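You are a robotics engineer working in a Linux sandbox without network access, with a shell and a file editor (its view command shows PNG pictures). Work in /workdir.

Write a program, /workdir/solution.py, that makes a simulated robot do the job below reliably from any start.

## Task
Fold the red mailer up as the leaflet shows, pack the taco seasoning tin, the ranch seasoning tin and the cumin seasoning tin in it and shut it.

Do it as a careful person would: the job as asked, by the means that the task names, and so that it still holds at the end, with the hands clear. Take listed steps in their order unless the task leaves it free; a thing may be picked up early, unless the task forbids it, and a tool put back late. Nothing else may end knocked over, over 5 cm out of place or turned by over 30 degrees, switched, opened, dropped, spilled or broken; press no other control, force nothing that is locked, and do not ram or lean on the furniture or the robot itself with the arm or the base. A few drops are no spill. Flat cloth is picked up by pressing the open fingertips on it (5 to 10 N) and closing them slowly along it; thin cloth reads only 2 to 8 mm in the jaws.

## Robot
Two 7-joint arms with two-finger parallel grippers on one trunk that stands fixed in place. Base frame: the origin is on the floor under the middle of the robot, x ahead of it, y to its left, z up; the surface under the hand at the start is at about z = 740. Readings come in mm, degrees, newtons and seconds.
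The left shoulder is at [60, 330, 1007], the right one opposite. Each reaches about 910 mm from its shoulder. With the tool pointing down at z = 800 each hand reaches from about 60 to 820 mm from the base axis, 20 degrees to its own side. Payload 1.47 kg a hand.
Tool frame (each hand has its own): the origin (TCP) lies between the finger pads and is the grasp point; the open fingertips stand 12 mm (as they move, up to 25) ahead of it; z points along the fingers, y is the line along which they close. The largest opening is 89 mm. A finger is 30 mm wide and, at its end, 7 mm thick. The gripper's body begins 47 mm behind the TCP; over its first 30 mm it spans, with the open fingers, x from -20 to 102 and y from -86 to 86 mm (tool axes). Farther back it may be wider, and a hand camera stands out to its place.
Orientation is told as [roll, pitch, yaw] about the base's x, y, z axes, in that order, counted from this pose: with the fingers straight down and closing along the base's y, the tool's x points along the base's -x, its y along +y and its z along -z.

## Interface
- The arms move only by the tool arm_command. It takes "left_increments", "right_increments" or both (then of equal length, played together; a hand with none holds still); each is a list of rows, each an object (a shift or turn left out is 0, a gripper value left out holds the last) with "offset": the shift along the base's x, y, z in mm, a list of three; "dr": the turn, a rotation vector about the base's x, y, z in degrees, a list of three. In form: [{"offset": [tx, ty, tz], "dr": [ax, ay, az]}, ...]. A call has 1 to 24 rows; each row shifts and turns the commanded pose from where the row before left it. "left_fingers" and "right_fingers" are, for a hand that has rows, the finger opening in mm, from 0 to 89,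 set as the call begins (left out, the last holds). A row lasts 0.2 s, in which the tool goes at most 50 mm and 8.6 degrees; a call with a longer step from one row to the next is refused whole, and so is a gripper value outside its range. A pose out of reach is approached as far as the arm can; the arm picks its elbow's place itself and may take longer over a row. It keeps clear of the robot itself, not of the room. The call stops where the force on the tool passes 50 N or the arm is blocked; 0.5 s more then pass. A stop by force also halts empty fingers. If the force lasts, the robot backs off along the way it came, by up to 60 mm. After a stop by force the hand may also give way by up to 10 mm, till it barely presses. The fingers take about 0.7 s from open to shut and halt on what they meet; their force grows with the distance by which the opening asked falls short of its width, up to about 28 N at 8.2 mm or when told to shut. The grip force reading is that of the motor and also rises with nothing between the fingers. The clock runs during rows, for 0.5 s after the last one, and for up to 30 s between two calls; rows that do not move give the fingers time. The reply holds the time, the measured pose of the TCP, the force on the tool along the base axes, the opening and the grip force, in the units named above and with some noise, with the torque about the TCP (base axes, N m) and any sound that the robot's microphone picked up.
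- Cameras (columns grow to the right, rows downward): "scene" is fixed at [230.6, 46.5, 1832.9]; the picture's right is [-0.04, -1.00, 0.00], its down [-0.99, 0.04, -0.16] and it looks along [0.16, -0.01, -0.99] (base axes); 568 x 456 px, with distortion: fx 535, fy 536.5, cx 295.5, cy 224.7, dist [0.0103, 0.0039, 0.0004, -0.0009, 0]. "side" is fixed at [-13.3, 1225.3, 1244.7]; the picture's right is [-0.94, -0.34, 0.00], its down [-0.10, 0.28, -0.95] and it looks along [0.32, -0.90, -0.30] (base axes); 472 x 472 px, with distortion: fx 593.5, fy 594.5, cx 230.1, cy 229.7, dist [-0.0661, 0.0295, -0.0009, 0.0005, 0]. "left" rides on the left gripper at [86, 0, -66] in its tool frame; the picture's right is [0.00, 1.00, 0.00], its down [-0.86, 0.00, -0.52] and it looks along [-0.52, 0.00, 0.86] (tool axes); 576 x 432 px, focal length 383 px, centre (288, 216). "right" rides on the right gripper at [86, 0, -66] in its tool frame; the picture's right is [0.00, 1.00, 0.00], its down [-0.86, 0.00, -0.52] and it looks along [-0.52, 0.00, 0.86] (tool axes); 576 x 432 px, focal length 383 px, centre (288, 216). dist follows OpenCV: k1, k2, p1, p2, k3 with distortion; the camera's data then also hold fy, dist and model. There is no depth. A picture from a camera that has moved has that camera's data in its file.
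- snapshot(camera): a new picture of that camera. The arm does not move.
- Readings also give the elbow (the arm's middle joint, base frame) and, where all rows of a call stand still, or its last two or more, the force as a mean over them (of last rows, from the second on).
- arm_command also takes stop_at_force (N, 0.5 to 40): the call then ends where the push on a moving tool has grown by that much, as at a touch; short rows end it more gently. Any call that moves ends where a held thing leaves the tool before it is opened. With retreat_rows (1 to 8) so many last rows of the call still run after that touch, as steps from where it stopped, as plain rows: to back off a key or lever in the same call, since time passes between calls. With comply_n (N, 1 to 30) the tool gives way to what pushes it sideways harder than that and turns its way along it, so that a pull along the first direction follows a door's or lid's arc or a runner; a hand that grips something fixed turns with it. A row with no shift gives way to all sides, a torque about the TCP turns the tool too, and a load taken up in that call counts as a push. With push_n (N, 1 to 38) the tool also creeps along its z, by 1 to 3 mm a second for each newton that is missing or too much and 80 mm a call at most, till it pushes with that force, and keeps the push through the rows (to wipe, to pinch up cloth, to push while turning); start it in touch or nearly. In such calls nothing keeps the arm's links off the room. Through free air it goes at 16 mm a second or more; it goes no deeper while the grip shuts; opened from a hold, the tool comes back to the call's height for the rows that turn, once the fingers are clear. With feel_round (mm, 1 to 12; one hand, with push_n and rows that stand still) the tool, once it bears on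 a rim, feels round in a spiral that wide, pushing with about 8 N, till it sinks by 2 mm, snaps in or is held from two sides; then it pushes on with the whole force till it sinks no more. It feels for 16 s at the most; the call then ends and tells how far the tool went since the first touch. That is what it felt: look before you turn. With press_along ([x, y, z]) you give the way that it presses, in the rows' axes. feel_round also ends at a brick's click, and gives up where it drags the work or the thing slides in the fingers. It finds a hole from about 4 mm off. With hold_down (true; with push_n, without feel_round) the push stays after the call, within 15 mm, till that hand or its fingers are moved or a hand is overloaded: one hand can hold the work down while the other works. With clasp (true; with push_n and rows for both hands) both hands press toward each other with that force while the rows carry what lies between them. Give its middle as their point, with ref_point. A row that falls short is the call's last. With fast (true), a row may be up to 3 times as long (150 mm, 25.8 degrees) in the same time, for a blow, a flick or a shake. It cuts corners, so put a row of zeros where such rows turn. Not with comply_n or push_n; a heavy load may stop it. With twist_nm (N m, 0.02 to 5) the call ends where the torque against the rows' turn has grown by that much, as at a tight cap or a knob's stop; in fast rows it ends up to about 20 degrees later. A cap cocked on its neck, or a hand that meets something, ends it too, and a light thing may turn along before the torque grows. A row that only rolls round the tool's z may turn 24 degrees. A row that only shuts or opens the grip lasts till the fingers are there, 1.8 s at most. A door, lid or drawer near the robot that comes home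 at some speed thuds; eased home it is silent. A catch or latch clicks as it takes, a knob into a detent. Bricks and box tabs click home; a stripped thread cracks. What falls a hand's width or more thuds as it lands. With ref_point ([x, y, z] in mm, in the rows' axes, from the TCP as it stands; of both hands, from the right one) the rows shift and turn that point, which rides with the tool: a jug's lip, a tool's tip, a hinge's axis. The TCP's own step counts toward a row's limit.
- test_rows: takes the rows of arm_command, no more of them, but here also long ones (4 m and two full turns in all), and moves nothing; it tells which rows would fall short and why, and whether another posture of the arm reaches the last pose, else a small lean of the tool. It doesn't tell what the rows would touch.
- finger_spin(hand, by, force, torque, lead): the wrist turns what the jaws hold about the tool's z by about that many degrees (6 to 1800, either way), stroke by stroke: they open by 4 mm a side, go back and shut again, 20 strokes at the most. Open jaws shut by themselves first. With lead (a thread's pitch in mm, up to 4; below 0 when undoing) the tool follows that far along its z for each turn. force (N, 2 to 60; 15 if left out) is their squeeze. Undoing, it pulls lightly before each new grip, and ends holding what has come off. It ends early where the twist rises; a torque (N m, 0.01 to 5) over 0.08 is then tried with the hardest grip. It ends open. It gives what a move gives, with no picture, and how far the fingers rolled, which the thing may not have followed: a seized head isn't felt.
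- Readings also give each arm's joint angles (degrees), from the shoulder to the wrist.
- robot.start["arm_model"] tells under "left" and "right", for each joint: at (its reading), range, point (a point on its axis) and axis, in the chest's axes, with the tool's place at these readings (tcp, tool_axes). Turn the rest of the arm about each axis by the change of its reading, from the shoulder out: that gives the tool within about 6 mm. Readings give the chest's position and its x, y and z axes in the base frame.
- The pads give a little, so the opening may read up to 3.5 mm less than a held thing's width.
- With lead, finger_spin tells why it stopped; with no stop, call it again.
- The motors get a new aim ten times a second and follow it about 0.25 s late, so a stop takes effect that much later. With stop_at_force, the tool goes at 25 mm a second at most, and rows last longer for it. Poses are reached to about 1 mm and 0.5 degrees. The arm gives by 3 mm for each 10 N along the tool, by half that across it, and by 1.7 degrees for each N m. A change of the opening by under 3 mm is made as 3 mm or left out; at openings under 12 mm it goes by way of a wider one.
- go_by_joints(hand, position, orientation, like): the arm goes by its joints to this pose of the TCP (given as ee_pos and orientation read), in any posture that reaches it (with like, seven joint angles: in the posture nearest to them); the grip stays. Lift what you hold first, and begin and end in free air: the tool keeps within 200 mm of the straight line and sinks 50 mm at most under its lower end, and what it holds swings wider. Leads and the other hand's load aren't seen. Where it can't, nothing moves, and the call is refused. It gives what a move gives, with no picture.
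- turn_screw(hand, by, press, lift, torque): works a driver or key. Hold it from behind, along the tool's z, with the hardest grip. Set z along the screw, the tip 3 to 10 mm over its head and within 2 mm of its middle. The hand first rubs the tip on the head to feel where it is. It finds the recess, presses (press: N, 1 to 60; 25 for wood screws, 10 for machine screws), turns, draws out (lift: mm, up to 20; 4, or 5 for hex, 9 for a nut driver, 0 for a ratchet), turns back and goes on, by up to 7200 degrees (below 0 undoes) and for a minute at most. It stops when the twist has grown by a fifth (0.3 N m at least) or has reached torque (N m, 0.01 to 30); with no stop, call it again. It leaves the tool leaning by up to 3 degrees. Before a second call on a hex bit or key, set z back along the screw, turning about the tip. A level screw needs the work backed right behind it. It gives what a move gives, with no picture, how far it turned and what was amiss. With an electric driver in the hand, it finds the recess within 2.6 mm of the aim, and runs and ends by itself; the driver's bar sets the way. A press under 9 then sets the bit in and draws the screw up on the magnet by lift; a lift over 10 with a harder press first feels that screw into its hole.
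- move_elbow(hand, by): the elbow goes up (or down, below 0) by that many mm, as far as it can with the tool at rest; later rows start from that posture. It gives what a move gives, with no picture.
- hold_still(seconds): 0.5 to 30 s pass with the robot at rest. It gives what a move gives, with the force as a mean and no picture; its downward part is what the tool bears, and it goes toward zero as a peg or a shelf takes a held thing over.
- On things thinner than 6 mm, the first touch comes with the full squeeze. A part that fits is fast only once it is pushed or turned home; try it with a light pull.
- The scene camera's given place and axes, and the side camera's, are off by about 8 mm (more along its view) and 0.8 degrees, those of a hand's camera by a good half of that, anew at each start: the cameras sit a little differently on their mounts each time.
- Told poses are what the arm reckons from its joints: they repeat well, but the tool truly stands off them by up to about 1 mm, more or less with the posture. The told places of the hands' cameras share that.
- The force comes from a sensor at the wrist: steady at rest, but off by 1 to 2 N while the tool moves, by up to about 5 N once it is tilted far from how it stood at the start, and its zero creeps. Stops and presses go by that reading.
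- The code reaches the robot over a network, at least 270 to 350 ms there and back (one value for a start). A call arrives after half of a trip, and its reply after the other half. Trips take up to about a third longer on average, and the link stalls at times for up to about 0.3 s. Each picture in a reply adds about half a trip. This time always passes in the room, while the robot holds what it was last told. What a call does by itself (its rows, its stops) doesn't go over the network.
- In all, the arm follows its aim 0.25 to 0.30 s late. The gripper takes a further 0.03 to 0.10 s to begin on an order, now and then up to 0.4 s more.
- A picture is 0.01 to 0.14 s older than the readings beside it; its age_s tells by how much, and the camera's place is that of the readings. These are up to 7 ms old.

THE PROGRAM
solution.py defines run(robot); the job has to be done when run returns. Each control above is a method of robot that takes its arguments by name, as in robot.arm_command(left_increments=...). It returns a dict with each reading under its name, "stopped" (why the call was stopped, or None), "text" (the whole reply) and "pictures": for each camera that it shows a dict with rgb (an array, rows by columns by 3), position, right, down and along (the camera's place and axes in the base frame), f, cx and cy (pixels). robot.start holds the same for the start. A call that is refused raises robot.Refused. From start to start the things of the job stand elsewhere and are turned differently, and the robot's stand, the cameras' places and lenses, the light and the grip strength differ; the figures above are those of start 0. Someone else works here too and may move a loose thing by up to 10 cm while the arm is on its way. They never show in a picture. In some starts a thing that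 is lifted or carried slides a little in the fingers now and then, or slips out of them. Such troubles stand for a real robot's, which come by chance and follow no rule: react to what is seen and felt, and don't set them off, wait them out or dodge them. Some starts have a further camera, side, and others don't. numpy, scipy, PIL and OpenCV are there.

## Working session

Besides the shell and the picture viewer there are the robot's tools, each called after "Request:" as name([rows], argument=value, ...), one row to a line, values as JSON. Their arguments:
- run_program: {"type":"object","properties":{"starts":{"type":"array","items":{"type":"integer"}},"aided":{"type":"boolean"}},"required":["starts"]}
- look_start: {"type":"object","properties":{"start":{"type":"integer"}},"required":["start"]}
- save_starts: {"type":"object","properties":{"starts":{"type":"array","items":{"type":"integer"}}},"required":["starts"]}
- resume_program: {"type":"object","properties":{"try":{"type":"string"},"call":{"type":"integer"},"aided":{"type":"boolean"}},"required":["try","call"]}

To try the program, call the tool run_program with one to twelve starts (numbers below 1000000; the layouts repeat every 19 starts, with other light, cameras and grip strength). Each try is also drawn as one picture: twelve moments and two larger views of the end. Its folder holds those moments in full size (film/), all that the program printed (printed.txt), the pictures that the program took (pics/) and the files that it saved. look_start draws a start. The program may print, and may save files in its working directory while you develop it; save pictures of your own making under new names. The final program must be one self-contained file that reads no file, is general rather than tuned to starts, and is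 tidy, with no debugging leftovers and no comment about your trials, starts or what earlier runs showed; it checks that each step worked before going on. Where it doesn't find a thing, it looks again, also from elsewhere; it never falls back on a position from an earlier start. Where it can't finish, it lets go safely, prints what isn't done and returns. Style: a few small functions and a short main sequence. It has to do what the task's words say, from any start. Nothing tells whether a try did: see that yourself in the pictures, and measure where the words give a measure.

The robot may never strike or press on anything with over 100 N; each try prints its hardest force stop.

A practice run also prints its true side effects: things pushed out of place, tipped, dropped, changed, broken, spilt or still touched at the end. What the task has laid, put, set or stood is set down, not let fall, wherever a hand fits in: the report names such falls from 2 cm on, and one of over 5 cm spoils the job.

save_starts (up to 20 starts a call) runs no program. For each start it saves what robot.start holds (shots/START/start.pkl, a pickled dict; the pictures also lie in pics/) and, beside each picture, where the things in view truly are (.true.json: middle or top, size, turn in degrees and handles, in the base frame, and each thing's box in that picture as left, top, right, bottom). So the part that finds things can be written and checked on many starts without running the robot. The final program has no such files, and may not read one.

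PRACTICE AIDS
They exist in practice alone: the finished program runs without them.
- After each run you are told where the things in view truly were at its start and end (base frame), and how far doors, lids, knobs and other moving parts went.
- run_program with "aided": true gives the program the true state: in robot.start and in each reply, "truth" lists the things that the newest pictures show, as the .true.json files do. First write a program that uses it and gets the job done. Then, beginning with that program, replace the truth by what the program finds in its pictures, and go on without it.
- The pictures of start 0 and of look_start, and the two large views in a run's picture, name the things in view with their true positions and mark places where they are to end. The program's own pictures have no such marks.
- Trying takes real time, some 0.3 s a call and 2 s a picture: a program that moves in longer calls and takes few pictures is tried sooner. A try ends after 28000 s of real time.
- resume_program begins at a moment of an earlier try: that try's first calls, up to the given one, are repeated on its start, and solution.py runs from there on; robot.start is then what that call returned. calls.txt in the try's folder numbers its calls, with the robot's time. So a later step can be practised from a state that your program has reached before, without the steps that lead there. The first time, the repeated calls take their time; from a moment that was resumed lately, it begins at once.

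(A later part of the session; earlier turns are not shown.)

```bash
cd /workdir; ls; wc -l core.py dbg.py steps.py fake.py lib.py tools.py
```

```text
__pycache__
core.py
dbg.py
e.py
fake.py
kin.py
lib.py
m.sh
mk.sh
pics
runs
shots
solution.py
start0
steps.py
t1.py
tools.py
v
  178 core.py
   36 dbg.py
  191 steps.py
   42 fake.py
  224 lib.py
   28 tools.py
  699 total
```

```bash
cd /workdir; cat core.py; cat dbg.py
```

```text
import numpy as np
from scipy.spatial.transform import Rotation

LEFT, RIGHT = -1, 1
NAME = {LEFT: 'left', RIGHT: 'right'}
X, Y, Z = np.eye(3)
DOWN = np.diag([-1., 1, -1])
TABLE = 740.
STIFF = 2.          # N per mm by which a hand gives way


class Failed(Exception):
    pass


def vec(*a):
    return np.array(a, float)


def unit(v):
    return np.asarray(v, float) / np.linalg.norm(v)


def turn(axis, deg):
    return Rotation.from_rotvec(unit(axis) * deg, degrees=True).as_matrix()


def cs(deg):
    return np.cos(np.radians(deg)), np.sin(np.radians(deg))


def heading(v):
    return np.degrees(np.arctan2(v[1], v[0]))


def wrap(deg, low=-180):
    return (deg - low) % 360 + low


def steps(a, b, size):
    return np.linspace(a, b, 1 + max(1, int(np.ceil(abs(b - a) / size))))[1:]


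def tilt(lean):
    return Rotation.from_rotvec([-lean[1], lean[0], 0], degrees=True).as_matrix()


def attitude(az, lean=(0, 0)):
    """Tool axes: fingers down, camera toward az, the hand's body leaning by lean."""
    return tilt(lean) @ turn(Z, az - 180) @ DOWN


def tip_length(opening):
    return np.sqrt(55 ** 2 - (opening / 2 - 9) ** 2) - 30


class Frame:
    """A frame on the table. A pose in it is [x, y, z of the fingertips' middle, az, lean x, lean y]."""

    def __init__(self, x, y, yaw, side=RIGHT):
        self.origin, self.yaw, self.side = vec(x, y, TABLE), yaw, side
        self.axes = turn(Z, yaw) @ np.diag([side, 1, 1])

    def seen_from(self, side):
        return Frame(*self.origin[:2], self.yaw, side)

    def point(self, p):
        return self.origin + np.asarray(p, float) @ self.axes.T

    def local(self, p):
        return (np.asarray(p, float) - self.origin) @ self.axes

    def pose(self, q):
        az = self.yaw + (q[3] if self.side == RIGHT else 180 - q[3])
        return np.r_[self.point(q[:3]), az, self.axes[:2, :2] @ q[4:6]]


def pose(point, az=0, lean=(0, 0), spot=(0, 0, 0)):
    """The pose that puts a spot on the fingers (given in the upright hand, from the tips' middle) at point."""
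    return np.r_[np.asarray(point, float) - tilt(lean) @ np.asarray(spot, float), az, lean]


class Hand:
    def __init__(self, bot, side):
        self.bot, self.side, self.name = bot, side, NAME[side]
        self.shoulder = vec(60, -330 * side, 1007)
        self.opening = self.read('width')
        self.sync()

    def read(self, what):
        return np.array(self.bot.last[f'{self.name}_{what}'], float)

    def measured(self):
        R = Rotation.from_euler('xyz', self.read('orientation'), degrees=True).as_matrix() @ DOWN
        return self.read('ee_pos'), R

    def tip(self):
        p, R = self.measured()
        return p + R[:, 2] * tip_length(self.read('width'))

    def force(self):
        return self.read('wrist_force')

    def wound(self, q):
        """q with its az counted within the wrist's range, which ends where the camera faces the shoulder."""
        q = np.array(q, float)
        q[3] = wrap(q[3], heading(self.shoulder - q[:3]) % 360 - 360)
        return q

    def sync(self):
        self.sent = p, R = self.measured()
        up = -R[:, 2]
        lean = up[:2] / np.sinc(np.arccos(min(1, up[2])) / np.pi) * 180 / np.pi
        self.aim = self.wound(np.r_[p - up * tip_length(self.opening), heading(tilt(lean).T @ R[:, 0]), lean])

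    def tcp(self, q):
        R = attitude(q[3], q[4:6])
        return q[:3] - R[:, 2] * tip_length(self.opening), R

    def row(self, q):
        (p0, R0), (p1, R1) = self.sent, self.tcp(q)
        self.sent, self.aim = (p1, R1), q
        return {'offset': (p1 - p0).tolist(), 'dr': Rotation.from_matrix(R1 @ R0.T).as_rotvec(degrees=True).tolist()}

    def path(self, poses, mm, deg=8.):
        out, q0, (p0, _) = [], self.aim, self.sent
        for q1 in map(self.wound, poses):
            p1 = self.tcp(q1)[0]
            angle = np.hypot(abs(q1[3] - q0[3]) * 1.03, np.linalg.norm(q1[4:] - q0[4:])) + .25 * min(abs(q1[3] - q0[3]), np.linalg.norm(q1[4:] - q0[4:]))
            n = int(np.ceil(max(np.linalg.norm(p1 - p0) / mm, angle / deg, .5)))
            out += [q0 + (q1 - q0) * (k + 1) / n for k in range(n)]
            q0, p0 = q1, p1
        return out

    def go(self, *poses, mm=40, opening=None, rest=0, **options):
        self.bot.move({self: poses}, mm, {} if opening is None else {self: opening}, rest, **options)

    def shift(self, d, **options):
        self.go(self.aim + np.r_[d, 0, 0, 0], **options)

    def free(self, *poses, **options):
        """A move that ends in free air, where the aim can be checked against the reading."""
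        self.go(*poses, rest=1, **options)
        self.settle()

    def settle(self):
        goal = self.aim
        self.sync()
        if np.linalg.norm(self.aim[:3] - goal[:3]) > 25:
            raise Failed(f'the {self.name} hand did not get where it was sent')


class Bot:
    def __init__(self, robot):
        self.robot, self.last = robot, robot.start
        self.hands = {side: Hand(self, side) for side in (LEFT, RIGHT)}
        self.box = None

    def move(self, goals, mm=40, openings=(), rest=0, **options):
        for hand in openings:
            hand.opening = openings[hand]
        paths = {hand: hand.path(poses, mm) for hand, poses in goals.items()}
        n = max(map(len, paths.values())) + rest
        for first in range(0, n, 24):
            call = dict(options)
            for hand, path in paths.items():
                call[hand.name + '_increments'] = [hand.row(path[min(k, len(path) - 1)]) for k in range(first, min(n, first + 24))]
                if hand in openings:
                    call[hand.name + '_fingers'] = float(hand.opening)
            self.last = self.robot.arm_command(**call)
            self.note()
            if self.last['stopped']:
                for hand in paths:
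                    hand.sync()
                break

    def note(self):
        pass


# ---- debugging aids
import time
T0=time.time(); CALLS=[0]
SHORT={'back wall':'B','front wall':'F','lid':'Lid','tuck flap':'T','outer wall':'o','wall top':'t','inner wall':'i','back ear':'be','front ear':'fe','lid wing':'w'}
def _note(s):
    CALLS[0]+=1
    x=[l for l in s.last['text'].split('\n') if l and 'joints allow' not in l and not l.startswith(('t:','left_','right_','chest','truth'))]
    x=[l for l in x if not l.startswith('stops so far')]
    if x: print('   TEXT',' | '.join(x)[:230])
    s.tr={t['name']:t for t in s.last.get('truth',[])} or getattr(s,'tr',{})
Bot.note=_note
def truth(b):
    if not hasattr(b,'tr'): b.tr={t['name']:t for t in b.last.get('truth',[])}
    return b.tr
def snap(b,c='scene'):
    r=b.robot.snapshot(camera=c); CALLS[0]+=1
    if 'truth' in r: b.tr={t['name']:t for t in r['truth']}
    return r['pictures'][c]
def log(b,tag,*hands):
    f=lambda v:'('+','.join('%.1f'%x for x in v)+')'; o=[]; B=b.box
    for n,t in sorted(truth(b).items()):
        if 'now' in t and abs(t['now'])>1:
            n=n[11:]; p=''
            for k in('left ','right '):
                if n.startswith(k): p=k[0].upper(); n=n[len(k):]
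            o.append(f"{p}{SHORT[n]}={t['now']:.0f}")
    m=truth(b).get('red mailer')
    if m and B:
        d=B.local(m['centre'])-Z
        if abs(d).max()>1.5 or abs(wrap(m['yaw']-B.yaw))>.6 or m['tilt']: o.append('box%s/%.0f/t%s'%(np.round(d).astype(int),wrap(m['yaw']-B.yaw),m['tilt']))
    print(CALLS[0],'%.0fs'%b.last['t'],tag,*[f"{h.name[0].upper()}{f(B.local(h.tip()))}F{f(h.force()@B.axes)}" for h in hands],*o)
def true_box(b):
    m=truth(b)['red mailer']; b.box=Frame(*m['centre'][:2],m['yaw'])
def ang(b,n): return truth(b).get('red mailer '+n,{}).get('now')
```

```bash
cd /workdir; cat steps.py; cat fake.py; cat m.sh; cat tools.py
```

```text
HINGE = 1.5
HALF_V, WALL = 61.5, 63.
PAD = 15.5          # half the width of a finger
WORK = Frame(410, 0, -90)


def park(hand):
    return np.r_[380, -330 * hand.side, TABLE + 260, -90 * hand.side, 0, 0]


def raised(q, dz):
    return q + vec(0, 0, dz, 0, 0, 0)


def at_height(q, z):
    return raised(q, max(0, TABLE + z - q[2]))


def travel(hand, q, z=120, opening=None, via=()):
    hand.free(at_height(hand.aim, z), *via, at_height(q, z), raised(q, 8), opening=opening)
    hand.free(q, mm=10)


def press(bot, hands, newton, pull=(0, 0, 0), gap=5):
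    """Bear on the card that lies gap below the fingertips, and pull it along the table by pull."""
    zero = {h: h.force() for h in hands}
    goal = Z * newton - pull
    out = {h: unit((h.aim[:3] - h.shoulder) * [1, 1, 0]) for h in hands}
    bot.move({h: [raised(h.aim, -gap), h.aim + np.r_[-Z * gap - (goal * [0, 0, 1] + .3 * newton * out[h]) / STIFF * .8, 0, 0, 0]] for h in hands}, 4, rest=1)
    for _ in range(3):
        log(bot, 'press', *hands)
        miss = {h: h.force() - zero[h] - goal for h in hands}
        if all(np.abs(m).max() < 2.5 for m in miss.values()):
            break
        bot.move({h: [h.aim + np.r_[(miss[h] + .3 * miss[h][2] * out[h]) / STIFF, 0, 0, 0]] for h in hands}, 4, rest=1)


def let_up(bot, hands, height=30):
    bot.move({h: [np.r_[h.tip(), h.aim[3:]], np.r_[h.tip() + Z * 4, h.aim[3:]], np.r_[h.tip() + Z * height, h.aim[3:]]] for h in hands}, 15, rest=1)
    for h in hands:
        h.settle()


def drag(bot, goal):
    box, hands = bot.box, list(bot.hands.values())
    middle = vec(0, 25, 0)
    angle = wrap(goal.yaw - box.yaw)

    def spot(hand, t):
        az = -90 * hand.side + angle * (t - .5)
        centre = box.point(middle) * (1 - t) + goal.point(middle) * t
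        return np.r_[centre + 130 * vec(*cs(az), 0), az + 30 * hand.side, 0, 0]
    bot.move({h: [raised(spot(h, 0), 90), raised(spot(h, 0), 8)] for h in hands}, openings={h: 0 for h in hands}, rest=2)
    for h in hands:
        h.settle()
    bot.move({h: [raised(spot(h, 0), 8)] for h in hands}, rest=1)
    press(bot, hands, 7)
    n = max(abs(angle) / 4, np.linalg.norm(goal.origin - box.origin) / 12, 2)
    bot.move({h: [h.aim + spot(h, t) - spot(h, 0) for t in steps(0, 1, 1 / n)] for h in hands}, rest=1)
    log(bot, 'drag', *hands)
    let_up(bot, hands, 70)


def peel(hand, f, edge, push, az, hinge, axis, newton, angles, end_newton):
    """Lift a flat panel by friction: push a finger's narrow side on its edge and take that along the hinge's arc."""
    edge, push = np.asarray(edge, float), unit(push)
    zero, n = hand.force(), f.axes @ push
    hand.shift(-Z * 5, mm=3, rest=1)
    log(hand.bot, 'touch', hand)
    ahead = 6 + newton / STIFF
    for _ in range(4):
        hand.shift(n * ahead + Z * ((hand.force() - zero)[2] - 1) / STIFF, mm=4, rest=2)
        log(hand.bot, 'push', *hand.bot.hands.values())
        ahead = (newton + .4 * max(0, (hand.force() - zero)[2]) + (hand.force() - zero) @ n) / STIFF
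        if ahead < .6 and (hand.force() - zero)[2] < 4:
            break
    start, radius = hand.aim, np.linalg.norm(np.cross(axis, edge - hinge))

    def place(a):
        return f.axes @ turn(axis, a) @ (edge - hinge + push * np.interp(a, [15, angles[-1]], [newton, end_newton]) / STIFF * 1.2)
    for a0, a1 in zip([0] + angles, angles):
        size = np.degrees((2.5 if a0 == 0 else 8) / radius)
        hand.go(*[start + np.r_[place(a) - place(0), 0, 0, 0] for a in steps(a0, a1, size)])
        log(hand.bot, f'lift{a1}', *hand.bot.hands.values())
        if a0 == 0:
            start = start + np.r_[n * np.clip((newton + (hand.force() - zero) @ n) / STIFF, -2, 2.5), 0, 0, 0]
    return start, place


def start_walls(bot, nf=17, nb=4.5):
    f, holder, hand = bot.box, bot.hands[LEFT], bot.hands[RIGHT]
    out = vec(*cs(158), 0)
    travel(holder, f.pose(pose((15, 2, 8), 158, out[:2] * 24, out * PAD)), opening=70, z=60)
    press(bot, [holder], 28, -f.axes @ Y * 6)
    true_box(bot); f = bot.box
    travel(hand, f.pose(pose((40, -130.5, 4), 270, spot=(0, PAD, 0))), opening=0)
    peel(hand, f, (40, -124.5, HINGE), Y, 270, vec(0, -HALF_V, HINGE), -X, nf, [4, 20, 48], 6)
    hand.shift(f.axes @ vec(0, -30, 0), mm=12)
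    log(bot, 'front', hand, holder)
    true_box(bot); f = bot.box
    travel(hand, f.pose(pose((97, 262, 4), 180, spot=(-PAD, 0, 0))), z=90,
           via=[f.pose(pose((190, -120, 90), 270)), f.pose(pose((220, 100, 90), 200))])
    start, place = peel(hand, f, (91, 262, HINGE), -X, 180, vec(0, HALF_V, HINGE), X, nb, [2, 12, 25, 40, 58], nb)
    hand.go(*[start + np.r_[place(a) - place(0), 0, 0, 0] for a in steps(58, 30, 5)])
    hand.shift(f.axes @ vec(70, 0, 0), mm=20)
    snap(bot); log(bot, 'back', hand, holder)


def wall_pose(f, hinge, out, radius, angle, az, lean=(0, 0), half=9, overlap=14):
    """The fingers on the underside of a panel that turns about hinge and lies flat toward out."""
    c, s = cs(angle)
    along, under = out * c + Z * s, out * s - Z * c
    if angle < 90:
        return f.pose(pose(hinge + along * radius + under * HINGE, az, lean, -out * half + Z * overlap))
    return f.pose(pose(hinge + along * (radius - overlap) + under * HINGE, az, lean, -out * min(half, 7)))


def overfold_back(bot, most=162):
    f, hand = bot.box, bot.hands[RIGHT]
    hinge = vec(115, HALF_V, HINGE)
    hand.free(at_height(hand.aim, 170), f.pose(pose((170, 250, 170), 0)), wall_pose(f, hinge, Y, 188, 22, 0, half=12) + vec(0, 0, 70, 0, 0, 0), wall_pose(f, hinge, Y, 188, 22, 0, half=12))
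    log(bot, 'behind', hand)
    for a0, a1 in ((22, 60), (60, 100), (100, 140)):
        hand.go(*[wall_pose(f, hinge, Y, 178, a, 0, half=12, overlap=np.interp(a, [22, 60], [26, 16])) for a in steps(a0, a1, 6)])
        log(bot, f'back{a1}', hand)
    hand.go(*[wall_pose(f, vec(u, HALF_V, HINGE), Y, r, a, 0) for u, r, a in ((80, 150, 146), (70, 100, 149), (70, 64, 150), (70, 64, most))], mm=15, rest=1)
    snap(bot); log(bot, 'back max', hand)
    hand.go(*[wall_pose(f, vec(70, HALF_V, HINGE), Y, 64, a, 0) for a in steps(most, 140, 8)], mm=15)
    hand.go(*[wall_pose(f, vec(u, HALF_V, HINGE), Y, r, a, 0) for u, r, a in ((80, 150, 140), (115, 178, 138))], *[wall_pose(f, hinge, Y, 178, a, 0, half=12) for a in steps(138, 66, 6)], mm=20)
    hand.free(f.pose(pose((260, 140, 160), 0)), f.pose(pose((260, -120, 120), 0)))
    log(bot, 'back set', hand)


def overfold_front(bot, most=168):
    f, hand = bot.box, bot.hands[RIGHT]
    hinge = vec(-30, -HALF_V, HINGE)
    hand.free(f.pose(pose((-30, -140, 100), 0)), f.pose(pose((-30, -140, 3), 0)))
    for a0, a1 in ((15, 50), (50, 100), (100, most)):
        hand.go(*[wall_pose(f, hinge, -Y, WALL, a, 0, half=12, overlap=np.interp(a, [15, 50], [16, 12])) for a in steps(a0, a1, 8)], mm=15, rest=a1 == most)
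        log(bot, f'front{a1}', hand)
    hand.go(*[wall_pose(f, hinge, -Y, WALL, a, 0, half=12, overlap=12) for a in steps(most, 72, 12)], mm=20)
    hand.free(raised(hand.aim, 50))
    log(bot, 'front set', hand)


def ear_pose(f, end, angle, lean):
    """end: -1 for the front ear, 1 for the back one."""
    c, s = cs(angle)
    along, behind = vec(c, -end * s, 0), vec(s, end * c, 0)
    spot = -np.clip(behind * 3, -1, 1) * [PAD, 10, 0]
    return f.pose(pose(vec(100, end * HALF_V, 34) + along * 42 + behind * HINGE, 0, lean, spot))


def fold_ears(bot, side, most=135):
    f, hand = bot.box.seen_from(side), bot.hands[side]
    front = lambda a: ear_pose(f, -1, a, (0, 0))
    hand.free(at_height(hand.aim, 100), raised(front(-22), 66), front(-22), opening=0)
    for a0, a1 in ((-22, 70), (70, most), (most, 55)):
        hand.go(*map(front, steps(a0, a1, 12)), mm=15)
        log(bot, f'front ear {a1}', hand)
    back = lambda a: ear_pose(f, 1, a, (np.interp(a, [30, 90], [35, 15]), np.interp(a, [10, 70], [0, -28])))
    out = np.r_[f.axes @ vec(50, 0, 0), 0, 0, 0]
    hand.free(f.pose(pose((200, 0, 40), 0, (35, 0))), back(-22) + out, back(-22))
    log(bot, 'behind ear', hand)
    for a0, a1 in ((-22, 70), (70, most), (most, 55)):
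        hand.go(*map(back, steps(a0, a1, 12)), mm=15)
        log(bot, f'back ear {a1}', hand)
    hand.free(f.pose(pose((200, 0, 90), 0)))
    snap(bot); log(bot, 'ears', hand)


def run(robot):
    bot = Bot(robot)
    left, right = bot.hands[LEFT], bot.hands[RIGHT]
    true_box(bot); x = int(bot.box.origin[0])
    bot.move({h: [at_height(h.aim, 260), park(h)] for h in (left, right)}, rest=1)
    left.settle(); right.settle()
    edge = {448: 268, 385: 282, 394: 230, 348: 185, 512: 330}[x]
    drag(bot, Frame(edge + (113 if edge >= 240 else 165), 0, -90))
    snap(bot); log(bot, 'dragged'); true_box(bot); print(bot.box.origin, bot.box.yaw)
    start_walls(bot, *{448: (10, 4.5), 394: (14, 3.5)}.get(x, (13, 5.5)))
    if ang(bot, 'back wall') < 15 or ang(bot, 'front wall') < 8:
        return
    let_up(bot, [left]); true_box(bot)
    travel(left, bot.box.pose(pose((-213, 0, 8), 180)), opening=80, z=60)
    press(bot, [left], 24); true_box(bot)
    overfold_back(bot, {448: 162, 394: 156}.get(x, 168))
    overfold_front(bot)
    fold_ears(bot, RIGHT)
"""kinematic dry run: checks row limits, reach and joint limits"""
import pickle,sys,json,numpy as np
from scipy.spatial.transform import Rotation as Rot
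import lib
class Refused(Exception): pass
class Fake:
    Refused=Refused
    def __init__(s,n,box=None):
        s.start=pickle.load(open(f'shots/{n}/start.pkl','rb')); s.st=dict(s.start); s.t=0; s.n=0
        s.st['truth']=json.load(open(f'shots/{n}/pics/000_scene.true.json'))['things']
        for t in s.st['truth']:
            if 'now' in t: t['now']=0.
        s.st['truth']+=[{'name':'red mailer back wall','now':30},{'name':'red mailer front wall','now':30}]
        if box: s.st['truth'][0].update(centre=[*box[:2],741],yaw=box[2])
        s.start=dict(s.st); s.q={h:np.array(s.st[h+'_joint angles']) for h in('left','right')}; s.mind=1e9
    def arm_command(s,**k):
        s.n+=1; txt=[]; n=max(len(k.get(h+'_increments',[])) for h in s.q); assert 1<=n<=24
        dmin=1e9
        for i in range(n):
            for h in s.q:
                if h+'_increments' not in k: continue
                r=k[h+'_increments'][i]
                assert np.linalg.norm(r['offset'])<=50 and np.linalg.norm(r['dr'])<=8.6,(s.n,r)
                p=np.array(s.st[h+'_ee_pos'])+r['offset']; R=Rot.from_rotvec(r['dr'],degrees=True).as_matrix()@lib.ori2R(s.st[h+'_orientation'])
                s.st[h+'_ee_pos']=p; s.st[h+'_orientation']=lib.R2ori(R)
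                s.q[h],e=lib.ik(h,p,R,s.q[h],12)
                if e>3 and not txt: txt.append(f'{h} short {e:.0f} row {i} {p.round()} {s.q[h].round()}')
            P={h:lib.fk(h,s.q[h])[2] for h in s.q}
            seg=lambda P:np.vstack([np.linspace(P[3],P[4],8),np.linspace(P[4],P[6],4)])
            dmin=min(dmin,np.linalg.norm(seg(P['left'])[:,None]-seg(P['right'])[None],axis=2).min())
        if dmin<150: txt.append(f'arms {dmin:.0f} '+' '.join(str(P[h][[3,4,6]].round().astype(int).tolist()) for h in P))
        for h in s.q:
            if h+'_fingers' in k: s.st[h+'_width']=k[h+'_fingers']
            s.st[h+'_joint angles']=list(s.q[h])
        s.t+=n*.2+.9; s.st.update(t=s.t,text='\n'.join(txt),stopped=None); return dict(s.st)
    def snapshot(s,camera): s.t+=.5; return dict(s.st,pictures={camera:s.start['pictures'].get(camera)})
    def hold_still(s,seconds): s.t+=seconds; return dict(s.st)
if __name__=='__main__':
    import solution
    solution.log=lambda b,tag,*h: print(tag,'%.0f'%b.last['t'],end='; ')
    solution.press=lambda b,hs,*a,**k: [h.shift(-solution.Z*5) for h in hs]
    solution.run(Fake(int(sys.argv[1])))
#!/bin/bash
# m.sh [cols] [scale] [pattern] [run]: mosaic of the program's own pictures in the last run
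d=${4:-$(ls -d runs/* | tail -1)}
python3 -c "
from tools import *
import glob,re
p=[x for x in sorted(glob.glob('$d/pics/*.png')) if '/000_' not in x and re.search('${3:-.}',x.split('/')[-1])]
print([x.split('/')[-1][:-4] for x in p]); mosaic(p,'v/a.png',${1:-3},${2:-0.8})"
import json,cv2,numpy as np
def load(path):
    c=json.load(open(path.replace('.png','.json')))
    c={k:(np.array(v) if isinstance(v,list) else v) for k,v in c.items()}
    c['rgb']=cv2.imread(path)[:,:,::-1].copy()
    return c
def project(c,P):
    d=np.asarray(P,float)-c['position']
    z=d@c['along']; x=d@c['right']/z; y=d@c['down']/z
    if 'dist' in c:
        k1,k2,p1,p2,k3=c['dist']; r2=x*x+y*y; g=1+r2*(k1+r2*(k2+r2*k3))
        x,y=x*g+2*p1*x*y+p2*(r2+2*x*x), y*g+p1*(r2+2*y*y)+2*p2*x*y
    return np.stack([c['cx']+c['f']*x,c['cy']+c.get('fy',c['f'])*y],-1)
def ortho(c,org,yaw,ur,vr,z,s):
    u,v=np.meshgrid(np.arange(ur[0],ur[1],1/s),np.arange(vr[1],vr[0],-1/s))
    a=np.radians(yaw)
    P=np.stack([org[0]+u*np.cos(a)-v*np.sin(a),org[1]+u*np.sin(a)+v*np.cos(a),u*0+z],-1)
    q=project(c,P).astype(np.float32)
    return cv2.remap(c['rgb'],q[...,0],q[...,1],cv2.INTER_CUBIC)
def mosaic(paths,out,cols=3,scale=1,rot=False):
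    ims=[cv2.imread(p) for p in paths]
    if rot: ims=[i[::-1,::-1] for i in ims]
    h=max(i.shape[0] for i in ims); w=max(i.shape[1] for i in ims)
    ims=[np.pad(i,((0,h-i.shape[0]),(0,w-i.shape[1]),(0,0))) for i in ims]
    for i,p in zip(ims,paths): cv2.putText(i,p.split('/')[-1][:-4],(4,16),0,.55,(0,255,255),1)
    while len(ims)%cols: ims.append(np.zeros_like(ims[0]))
    m=np.vstack([np.hstack(ims[k:k+cols]) for k in range(0,len(ims),cols)])
    cv2.imwrite(out,cv2.resize(m,None,fx=scale,fy=scale,interpolation=cv2.INTER_AREA if scale<1 else cv2.INTER_CUBIC))
```

```bash
cd /workdir; ls runs | tail -8; for d in runs/022*; do echo == $d; cat $d/printed.txt | head -70; done; ls start0/pics
```

```text
020_start14
020_start4
021_start1
021_start11
021_start14
022_start0
022_start1
022_start11
== runs/022_start0
5 15s press L(-128.2,1.3,2.8)F(0.5,-1.4,7.8) R(127.2,49.1,3.1)F(0.4,-1.0,8.0)
6 17s drag L(-97.9,-31.3,2.7)F(-2.9,1.5,7.4) R(126.0,102.0,3.0)F(1.0,-3.7,9.5) box[18 10  0]/15/t0
8 20s dragged box[18 10  1]/15/t0
[351.   6. 740.] -96.0
11 26s press L(28.3,-2.6,8.4)F(0.5,-2.9,22.3)
12 28s press L(27.6,-3.9,8.2)F(0.6,0.2,25.4)
13 29s press L(27.8,-4.8,8.1)F(0.8,2.5,25.9)
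18 42s touch R(39.6,-146.2,0.3)F(0.9,-1.2,3.2)
   TEXT stopped in row 4 (left hand): the force on the tool passed its limit at 50 N (the readings are from after the stop); the commanded pose is now the measured one
19 43s push L(27.2,-5.5,8.7)F(-0.6,0.6,3.1) R(39.8,-139.1,0.4)F(-0.1,-0.2,-0.2)
20 45s push L(28.2,-4.2,8.2)F(-0.7,1.3,3.7) R(39.6,-134.9,0.3)F(0.8,-5.4,4.4) box[1 4 0]/0/t0
21 46s push L(28.2,-4.3,8.2)F(-0.7,1.4,3.7) R(40.3,-129.2,0.7)F(0.4,-3.4,0.1) box[ 1 10  0]/0/t0
22 48s push L(28.2,-4.3,8.1)F(-0.3,2.0,3.8) R(40.0,-125.0,0.4)F(0.6,-4.1,0.6) box[ 2 14  0]/0/t0
23 49s lift4 L(28.3,-4.4,8.1)F(0.0,1.8,4.1) R(40.1,-123.7,4.1)F(0.9,-2.8,-0.1) F=3 box[ 1 15  0]/0/t0
24 51s lift20 L(28.1,-5.0,8.3)F(-0.5,1.0,4.5) R(39.8,-118.2,20.0)F(0.0,-0.3,-0.3) F=1 box[ 1 16  0]/1/t0
25 52s lift48 L(28.1,-5.0,8.3)F(-0.7,0.9,4.8) R(39.8,-104.8,46.1)F(-0.1,-0.3,-0.1) F=1 box[ 1 16  0]/1/t0
26 54s front R(40.1,-135.1,45.2)F(0.1,-0.1,-0.2) L(28.1,-5.0,8.3)F(-0.4,1.0,4.5) F=1 box[ 1 15  0]/1/t0
29 62s touch R(112.6,262.0,0.4)F(0.3,-0.2,1.7)
30 64s push L(26.4,-21.7,8.5)F(-0.9,-0.5,6.6) R(104.2,262.4,0.6)F(1.9,-0.1,2.6)
31 65s push L(26.3,-21.8,8.5)F(-1.1,-0.9,7.0) R(101.9,262.2,0.6)F(2.3,0.5,0.3)
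32 66s push L(26.4,-21.8,8.5)F(-0.9,-0.7,6.9) R(99.5,261.9,0.5)F(0.7,0.3,-0.2)
33 68s push L(26.4,-21.7,8.5)F(-0.9,-0.7,6.8) R(98.2,262.3,0.4)F(2.6,0.1,1.9) box[-1 -1  0]/1/t0
34 69s lift2 L(26.4,-21.7,8.5)F(-0.9,-0.7,6.7) R(97.0,261.8,7.2)F(1.0,-0.0,-0.6) B=1 box[-1 -1  0]/1/t0
35 71s lift12 L(26.4,-21.7,8.5)F(-0.9,-0.5,6.7) R(94.3,257.1,41.9)F(0.1,0.0,0.0) box[-1 -1  0]/1/t0
36 73s lift25 L(26.4,-21.7,8.5)F(-0.7,-0.4,6.4) R(95.0,242.5,85.0)F(-0.2,-0.0,-0.3) box[-1 -1  0]/1/t0
37 75s lift40 L(26.4,-21.7,8.5)F(-0.7,-0.4,6.6) R(94.6,214.5,128.6)F(0.1,-0.1,-0.4) box[-1 -1  0]/1/t0
38 78s lift58 L(26.4,-21.7,8.5)F(-0.8,-0.7,7.1) R(94.5,167.1,169.8)F(0.2,0.0,-0.1) box[-1 -1  0]/1/t0
41 81s back R(164.2,234.9,100.3)F(-0.1,-0.1,-0.1) L(26.4,-21.7,8.5)F(-1.3,-0.7,7.3) box[-1 -1  0]/1/t0
== runs/022_start1
5 16s press L(-129.6,16.1,2.9)F(0.2,-1.3,6.7) R(128.7,34.0,2.8)F(0.3,-0.8,5.9)
6 18s drag L(-30.9,12.0,2.9)F(-2.8,-1.5,10.8) R(222.1,67.2,2.9)F(-3.2,-0.4,6.9) box[83 16  0]/7/t0
8 21s dragged box[83 16  1]/7/t0
[398.  17. 740.] -91.0
11 28s press L(27.7,-3.1,8.4)F(1.4,-2.0,19.8)
12 29s press L(27.6,-4.0,8.0)F(-1.1,0.6,26.6)
13 31s press L(27.3,-5.8,7.6)F(0.1,1.9,25.1)
18 44s touch R(39.6,-146.0,-0.1)F(2.5,-2.4,6.5)
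19 46s push L(27.0,-6.5,7.4)F(0.8,3.3,26.5) R(39.4,-139.4,0.1)F(-0.7,-12.7,3.1)
20 48s push L(27.1,-6.2,7.4)F(0.8,3.1,26.1) R(39.7,-139.0,0.4)F(-1.3,-13.4,1.2)
21 49s lift4 L(27.1,-5.9,7.3)F(1.1,3.5,26.0) R(40.2,-138.4,4.1)F(-1.6,-11.7,-0.2) F=4
22 50s lift20 L(27.1,-5.5,7.3)F(1.4,4.0,25.3) R(40.7,-135.2,18.0)F(-0.1,-12.4,-1.5) F=16 box[0 2 0]/0/t0
23 52s lift48 L(27.0,-5.5,7.3)F(1.0,3.6,26.0) R(40.2,-115.6,46.7)F(0.2,-0.1,-0.1) F=4 box[0 2 0]/0/t0
24 53s front R(39.9,-145.8,46.7)F(0.0,-0.1,-0.1) L(27.0,-5.5,7.3)F(1.5,4.0,25.6) F=4 box[0 2 0]/0/t0
27 62s touch R(112.8,262.2,0.3)F(0.1,-0.2,1.3) F=4
28 63s push L(27.0,-7.7,7.2)F(0.7,3.6,26.2) R(105.3,262.4,0.1)F(1.2,0.1,1.9) F=4
29 65s push L(27.0,-7.7,7.2)F(0.8,3.6,25.6) R(103.7,262.2,0.2)F(0.3,-0.1,-0.1) F=4
30 66s push L(27.0,-7.7,7.2)F(0.8,3.5,26.1) R(102.5,262.6,0.0)F(0.7,0.3,0.9) F=4
31 68s push L(27.0,-7.7,7.2)F(0.7,3.5,25.9) R(102.4,262.5,-0.1)F(3.6,-1.0,2.6) F=4
32 69s lift2 L(27.0,-7.7,7.2)F(0.4,3.0,26.5) R(102.3,262.2,5.6)F(3.1,0.7,-0.2) B=1 F=4
33 71s lift12 L(27.0,-7.8,7.2)F(0.6,3.4,25.9) R(100.6,257.2,40.8)F(0.1,-0.2,-0.1) F=4
34 73s lift25 L(27.0,-7.8,7.2)F(0.7,3.6,26.1) R(100.6,243.1,83.7)F(0.1,-0.2,-0.2) F=4
35 76s lift40 L(27.0,-7.8,7.2)F(0.6,3.4,26.2) R(100.8,215.0,127.9)F(-0.3,-0.0,0.2) F=4
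36 78s lift58 L(27.0,-7.9,7.2)F(0.5,3.2,26.0) R(100.1,167.5,169.1)F(0.2,-0.2,-0.1) F=4
39 82s back R(169.9,235.1,99.0)F(0.5,-0.1,0.0) L(27.0,-8.0,7.2)F(-0.1,2.9,27.0) F=4
== runs/022_start11
5 15s press L(-130.3,16.5,2.8)F(-0.3,-0.1,2.9) R(130.1,32.9,3.1)F(0.8,-1.2,6.1)
6 16s press L(-130.4,16.6,2.7)F(-0.3,-2.5,8.8) R(130.0,32.9,3.1)F(-0.0,1.1,4.7)
7 18s press L(-130.4,16.6,2.8)F(-0.2,1.2,5.0) R(130.0,32.8,3.0)F(-0.1,-1.2,7.2)
8 20s drag L(-107.2,-64.2,2.7)F(-1.8,2.6,7.1) R(149.9,-14.0,2.9)F(-0.3,2.9,7.6) box[ 18 -46   0]/3/t0
10 22s dragged box[ 18 -46   1]/3/t0
[400.   5. 740.] -94.0
13 29s press L(28.1,-2.1,8.4)F(-0.0,-2.7,18.8)
14 30s press L(27.5,-3.5,8.3)F(0.4,-0.2,24.7)
15 32s press L(27.1,-4.8,8.1)F(0.3,1.5,26.3)
20 44s touch R(40.1,-146.7,-1.2)F(0.2,0.1,0.0)
21 46s push L(27.1,-5.6,7.9)F(-0.5,1.9,27.2) R(40.0,-139.5,-1.9)F(0.8,-8.1,3.3)
22 48s push L(27.1,-5.6,7.9)F(-0.3,2.0,27.0) R(40.1,-139.5,-1.9)F(-0.2,-10.2,1.0)
23 49s lift4 L(27.2,-5.5,7.9)F(-0.4,2.3,27.0) R(40.2,-139.1,1.7)F(-0.9,-10.0,-0.6) F=3
24 50s lift20 L(27.1,-5.4,7.9)F(-0.4,2.2,27.0) R(40.5,-136.8,17.1)F(-0.7,-9.7,-1.8) F=17
25 52s lift48 L(27.1,-5.4,7.9)F(-0.3,2.4,26.9) R(40.5,-121.1,44.0)F(1.0,-9.8,4.1) F=45
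26 53s front R(39.5,-146.5,43.3)F(0.2,0.1,0.0) L(27.1,-5.4,7.9)F(0.2,2.1,27.0) F=18
29 62s touch R(111.6,261.7,0.2)F(-0.5,-0.6,2.0) F=18
30 64s push L(26.1,-5.6,7.9)F(-0.3,1.6,27.3) R(104.3,262.1,0.0)F(1.2,0.7,1.9) F=18
31 65s push L(26.1,-5.6,7.9)F(-0.5,1.6,27.5) R(101.5,261.2,0.3)F(0.3,0.1,-0.3) F=18
32 66s push L(26.1,-5.6,7.9)F(-0.2,1.7,27.4) R(101.4,261.8,0.2)F(2.6,-0.2,1.2) F=18
33 68s push L(26.1,-5.6,7.9)F(-0.5,1.7,27.3) R(101.4,261.8,0.2)F(3.6,-1.8,2.2) F=18
34 70s lift2 L(26.1,-5.6,7.9)F(-0.5,1.6,27.3) R(101.1,261.7,5.1)F(3.2,-0.4,-0.5) F=18
35 71s lift12 L(26.1,-5.7,7.8)F(-0.7,1.4,27.5) R(100.9,257.1,39.5)F(2.5,0.7,0.0) B=8 F=18 Lid=6
36 74s lift25 L(25.9,-6.4,7.6)F(-0.7,1.2,27.5) R(98.3,242.1,83.8)F(-0.1,0.2,-0.5) F=18
37 76s lift40 L(25.9,-6.4,7.6)F(-1.1,0.8,28.3) R(98.2,214.2,128.2)F(-0.0,0.4,-0.1) F=18
38 78s lift58 L(25.9,-6.4,7.6)F(-1.0,1.1,27.8) R(98.1,167.1,169.5)F(-0.2,-0.0,-0.4) F=18
41 82s back R(168.4,234.9,99.0)F(-0.3,-0.1,0.0) L(25.9,-6.4,7.6)F(-1.5,0.9,28.3) F=18
000_left.json
000_left.png
000_right.json
000_right.png
000_scene.json
000_scene.png
000_side.json
000_side.png
```

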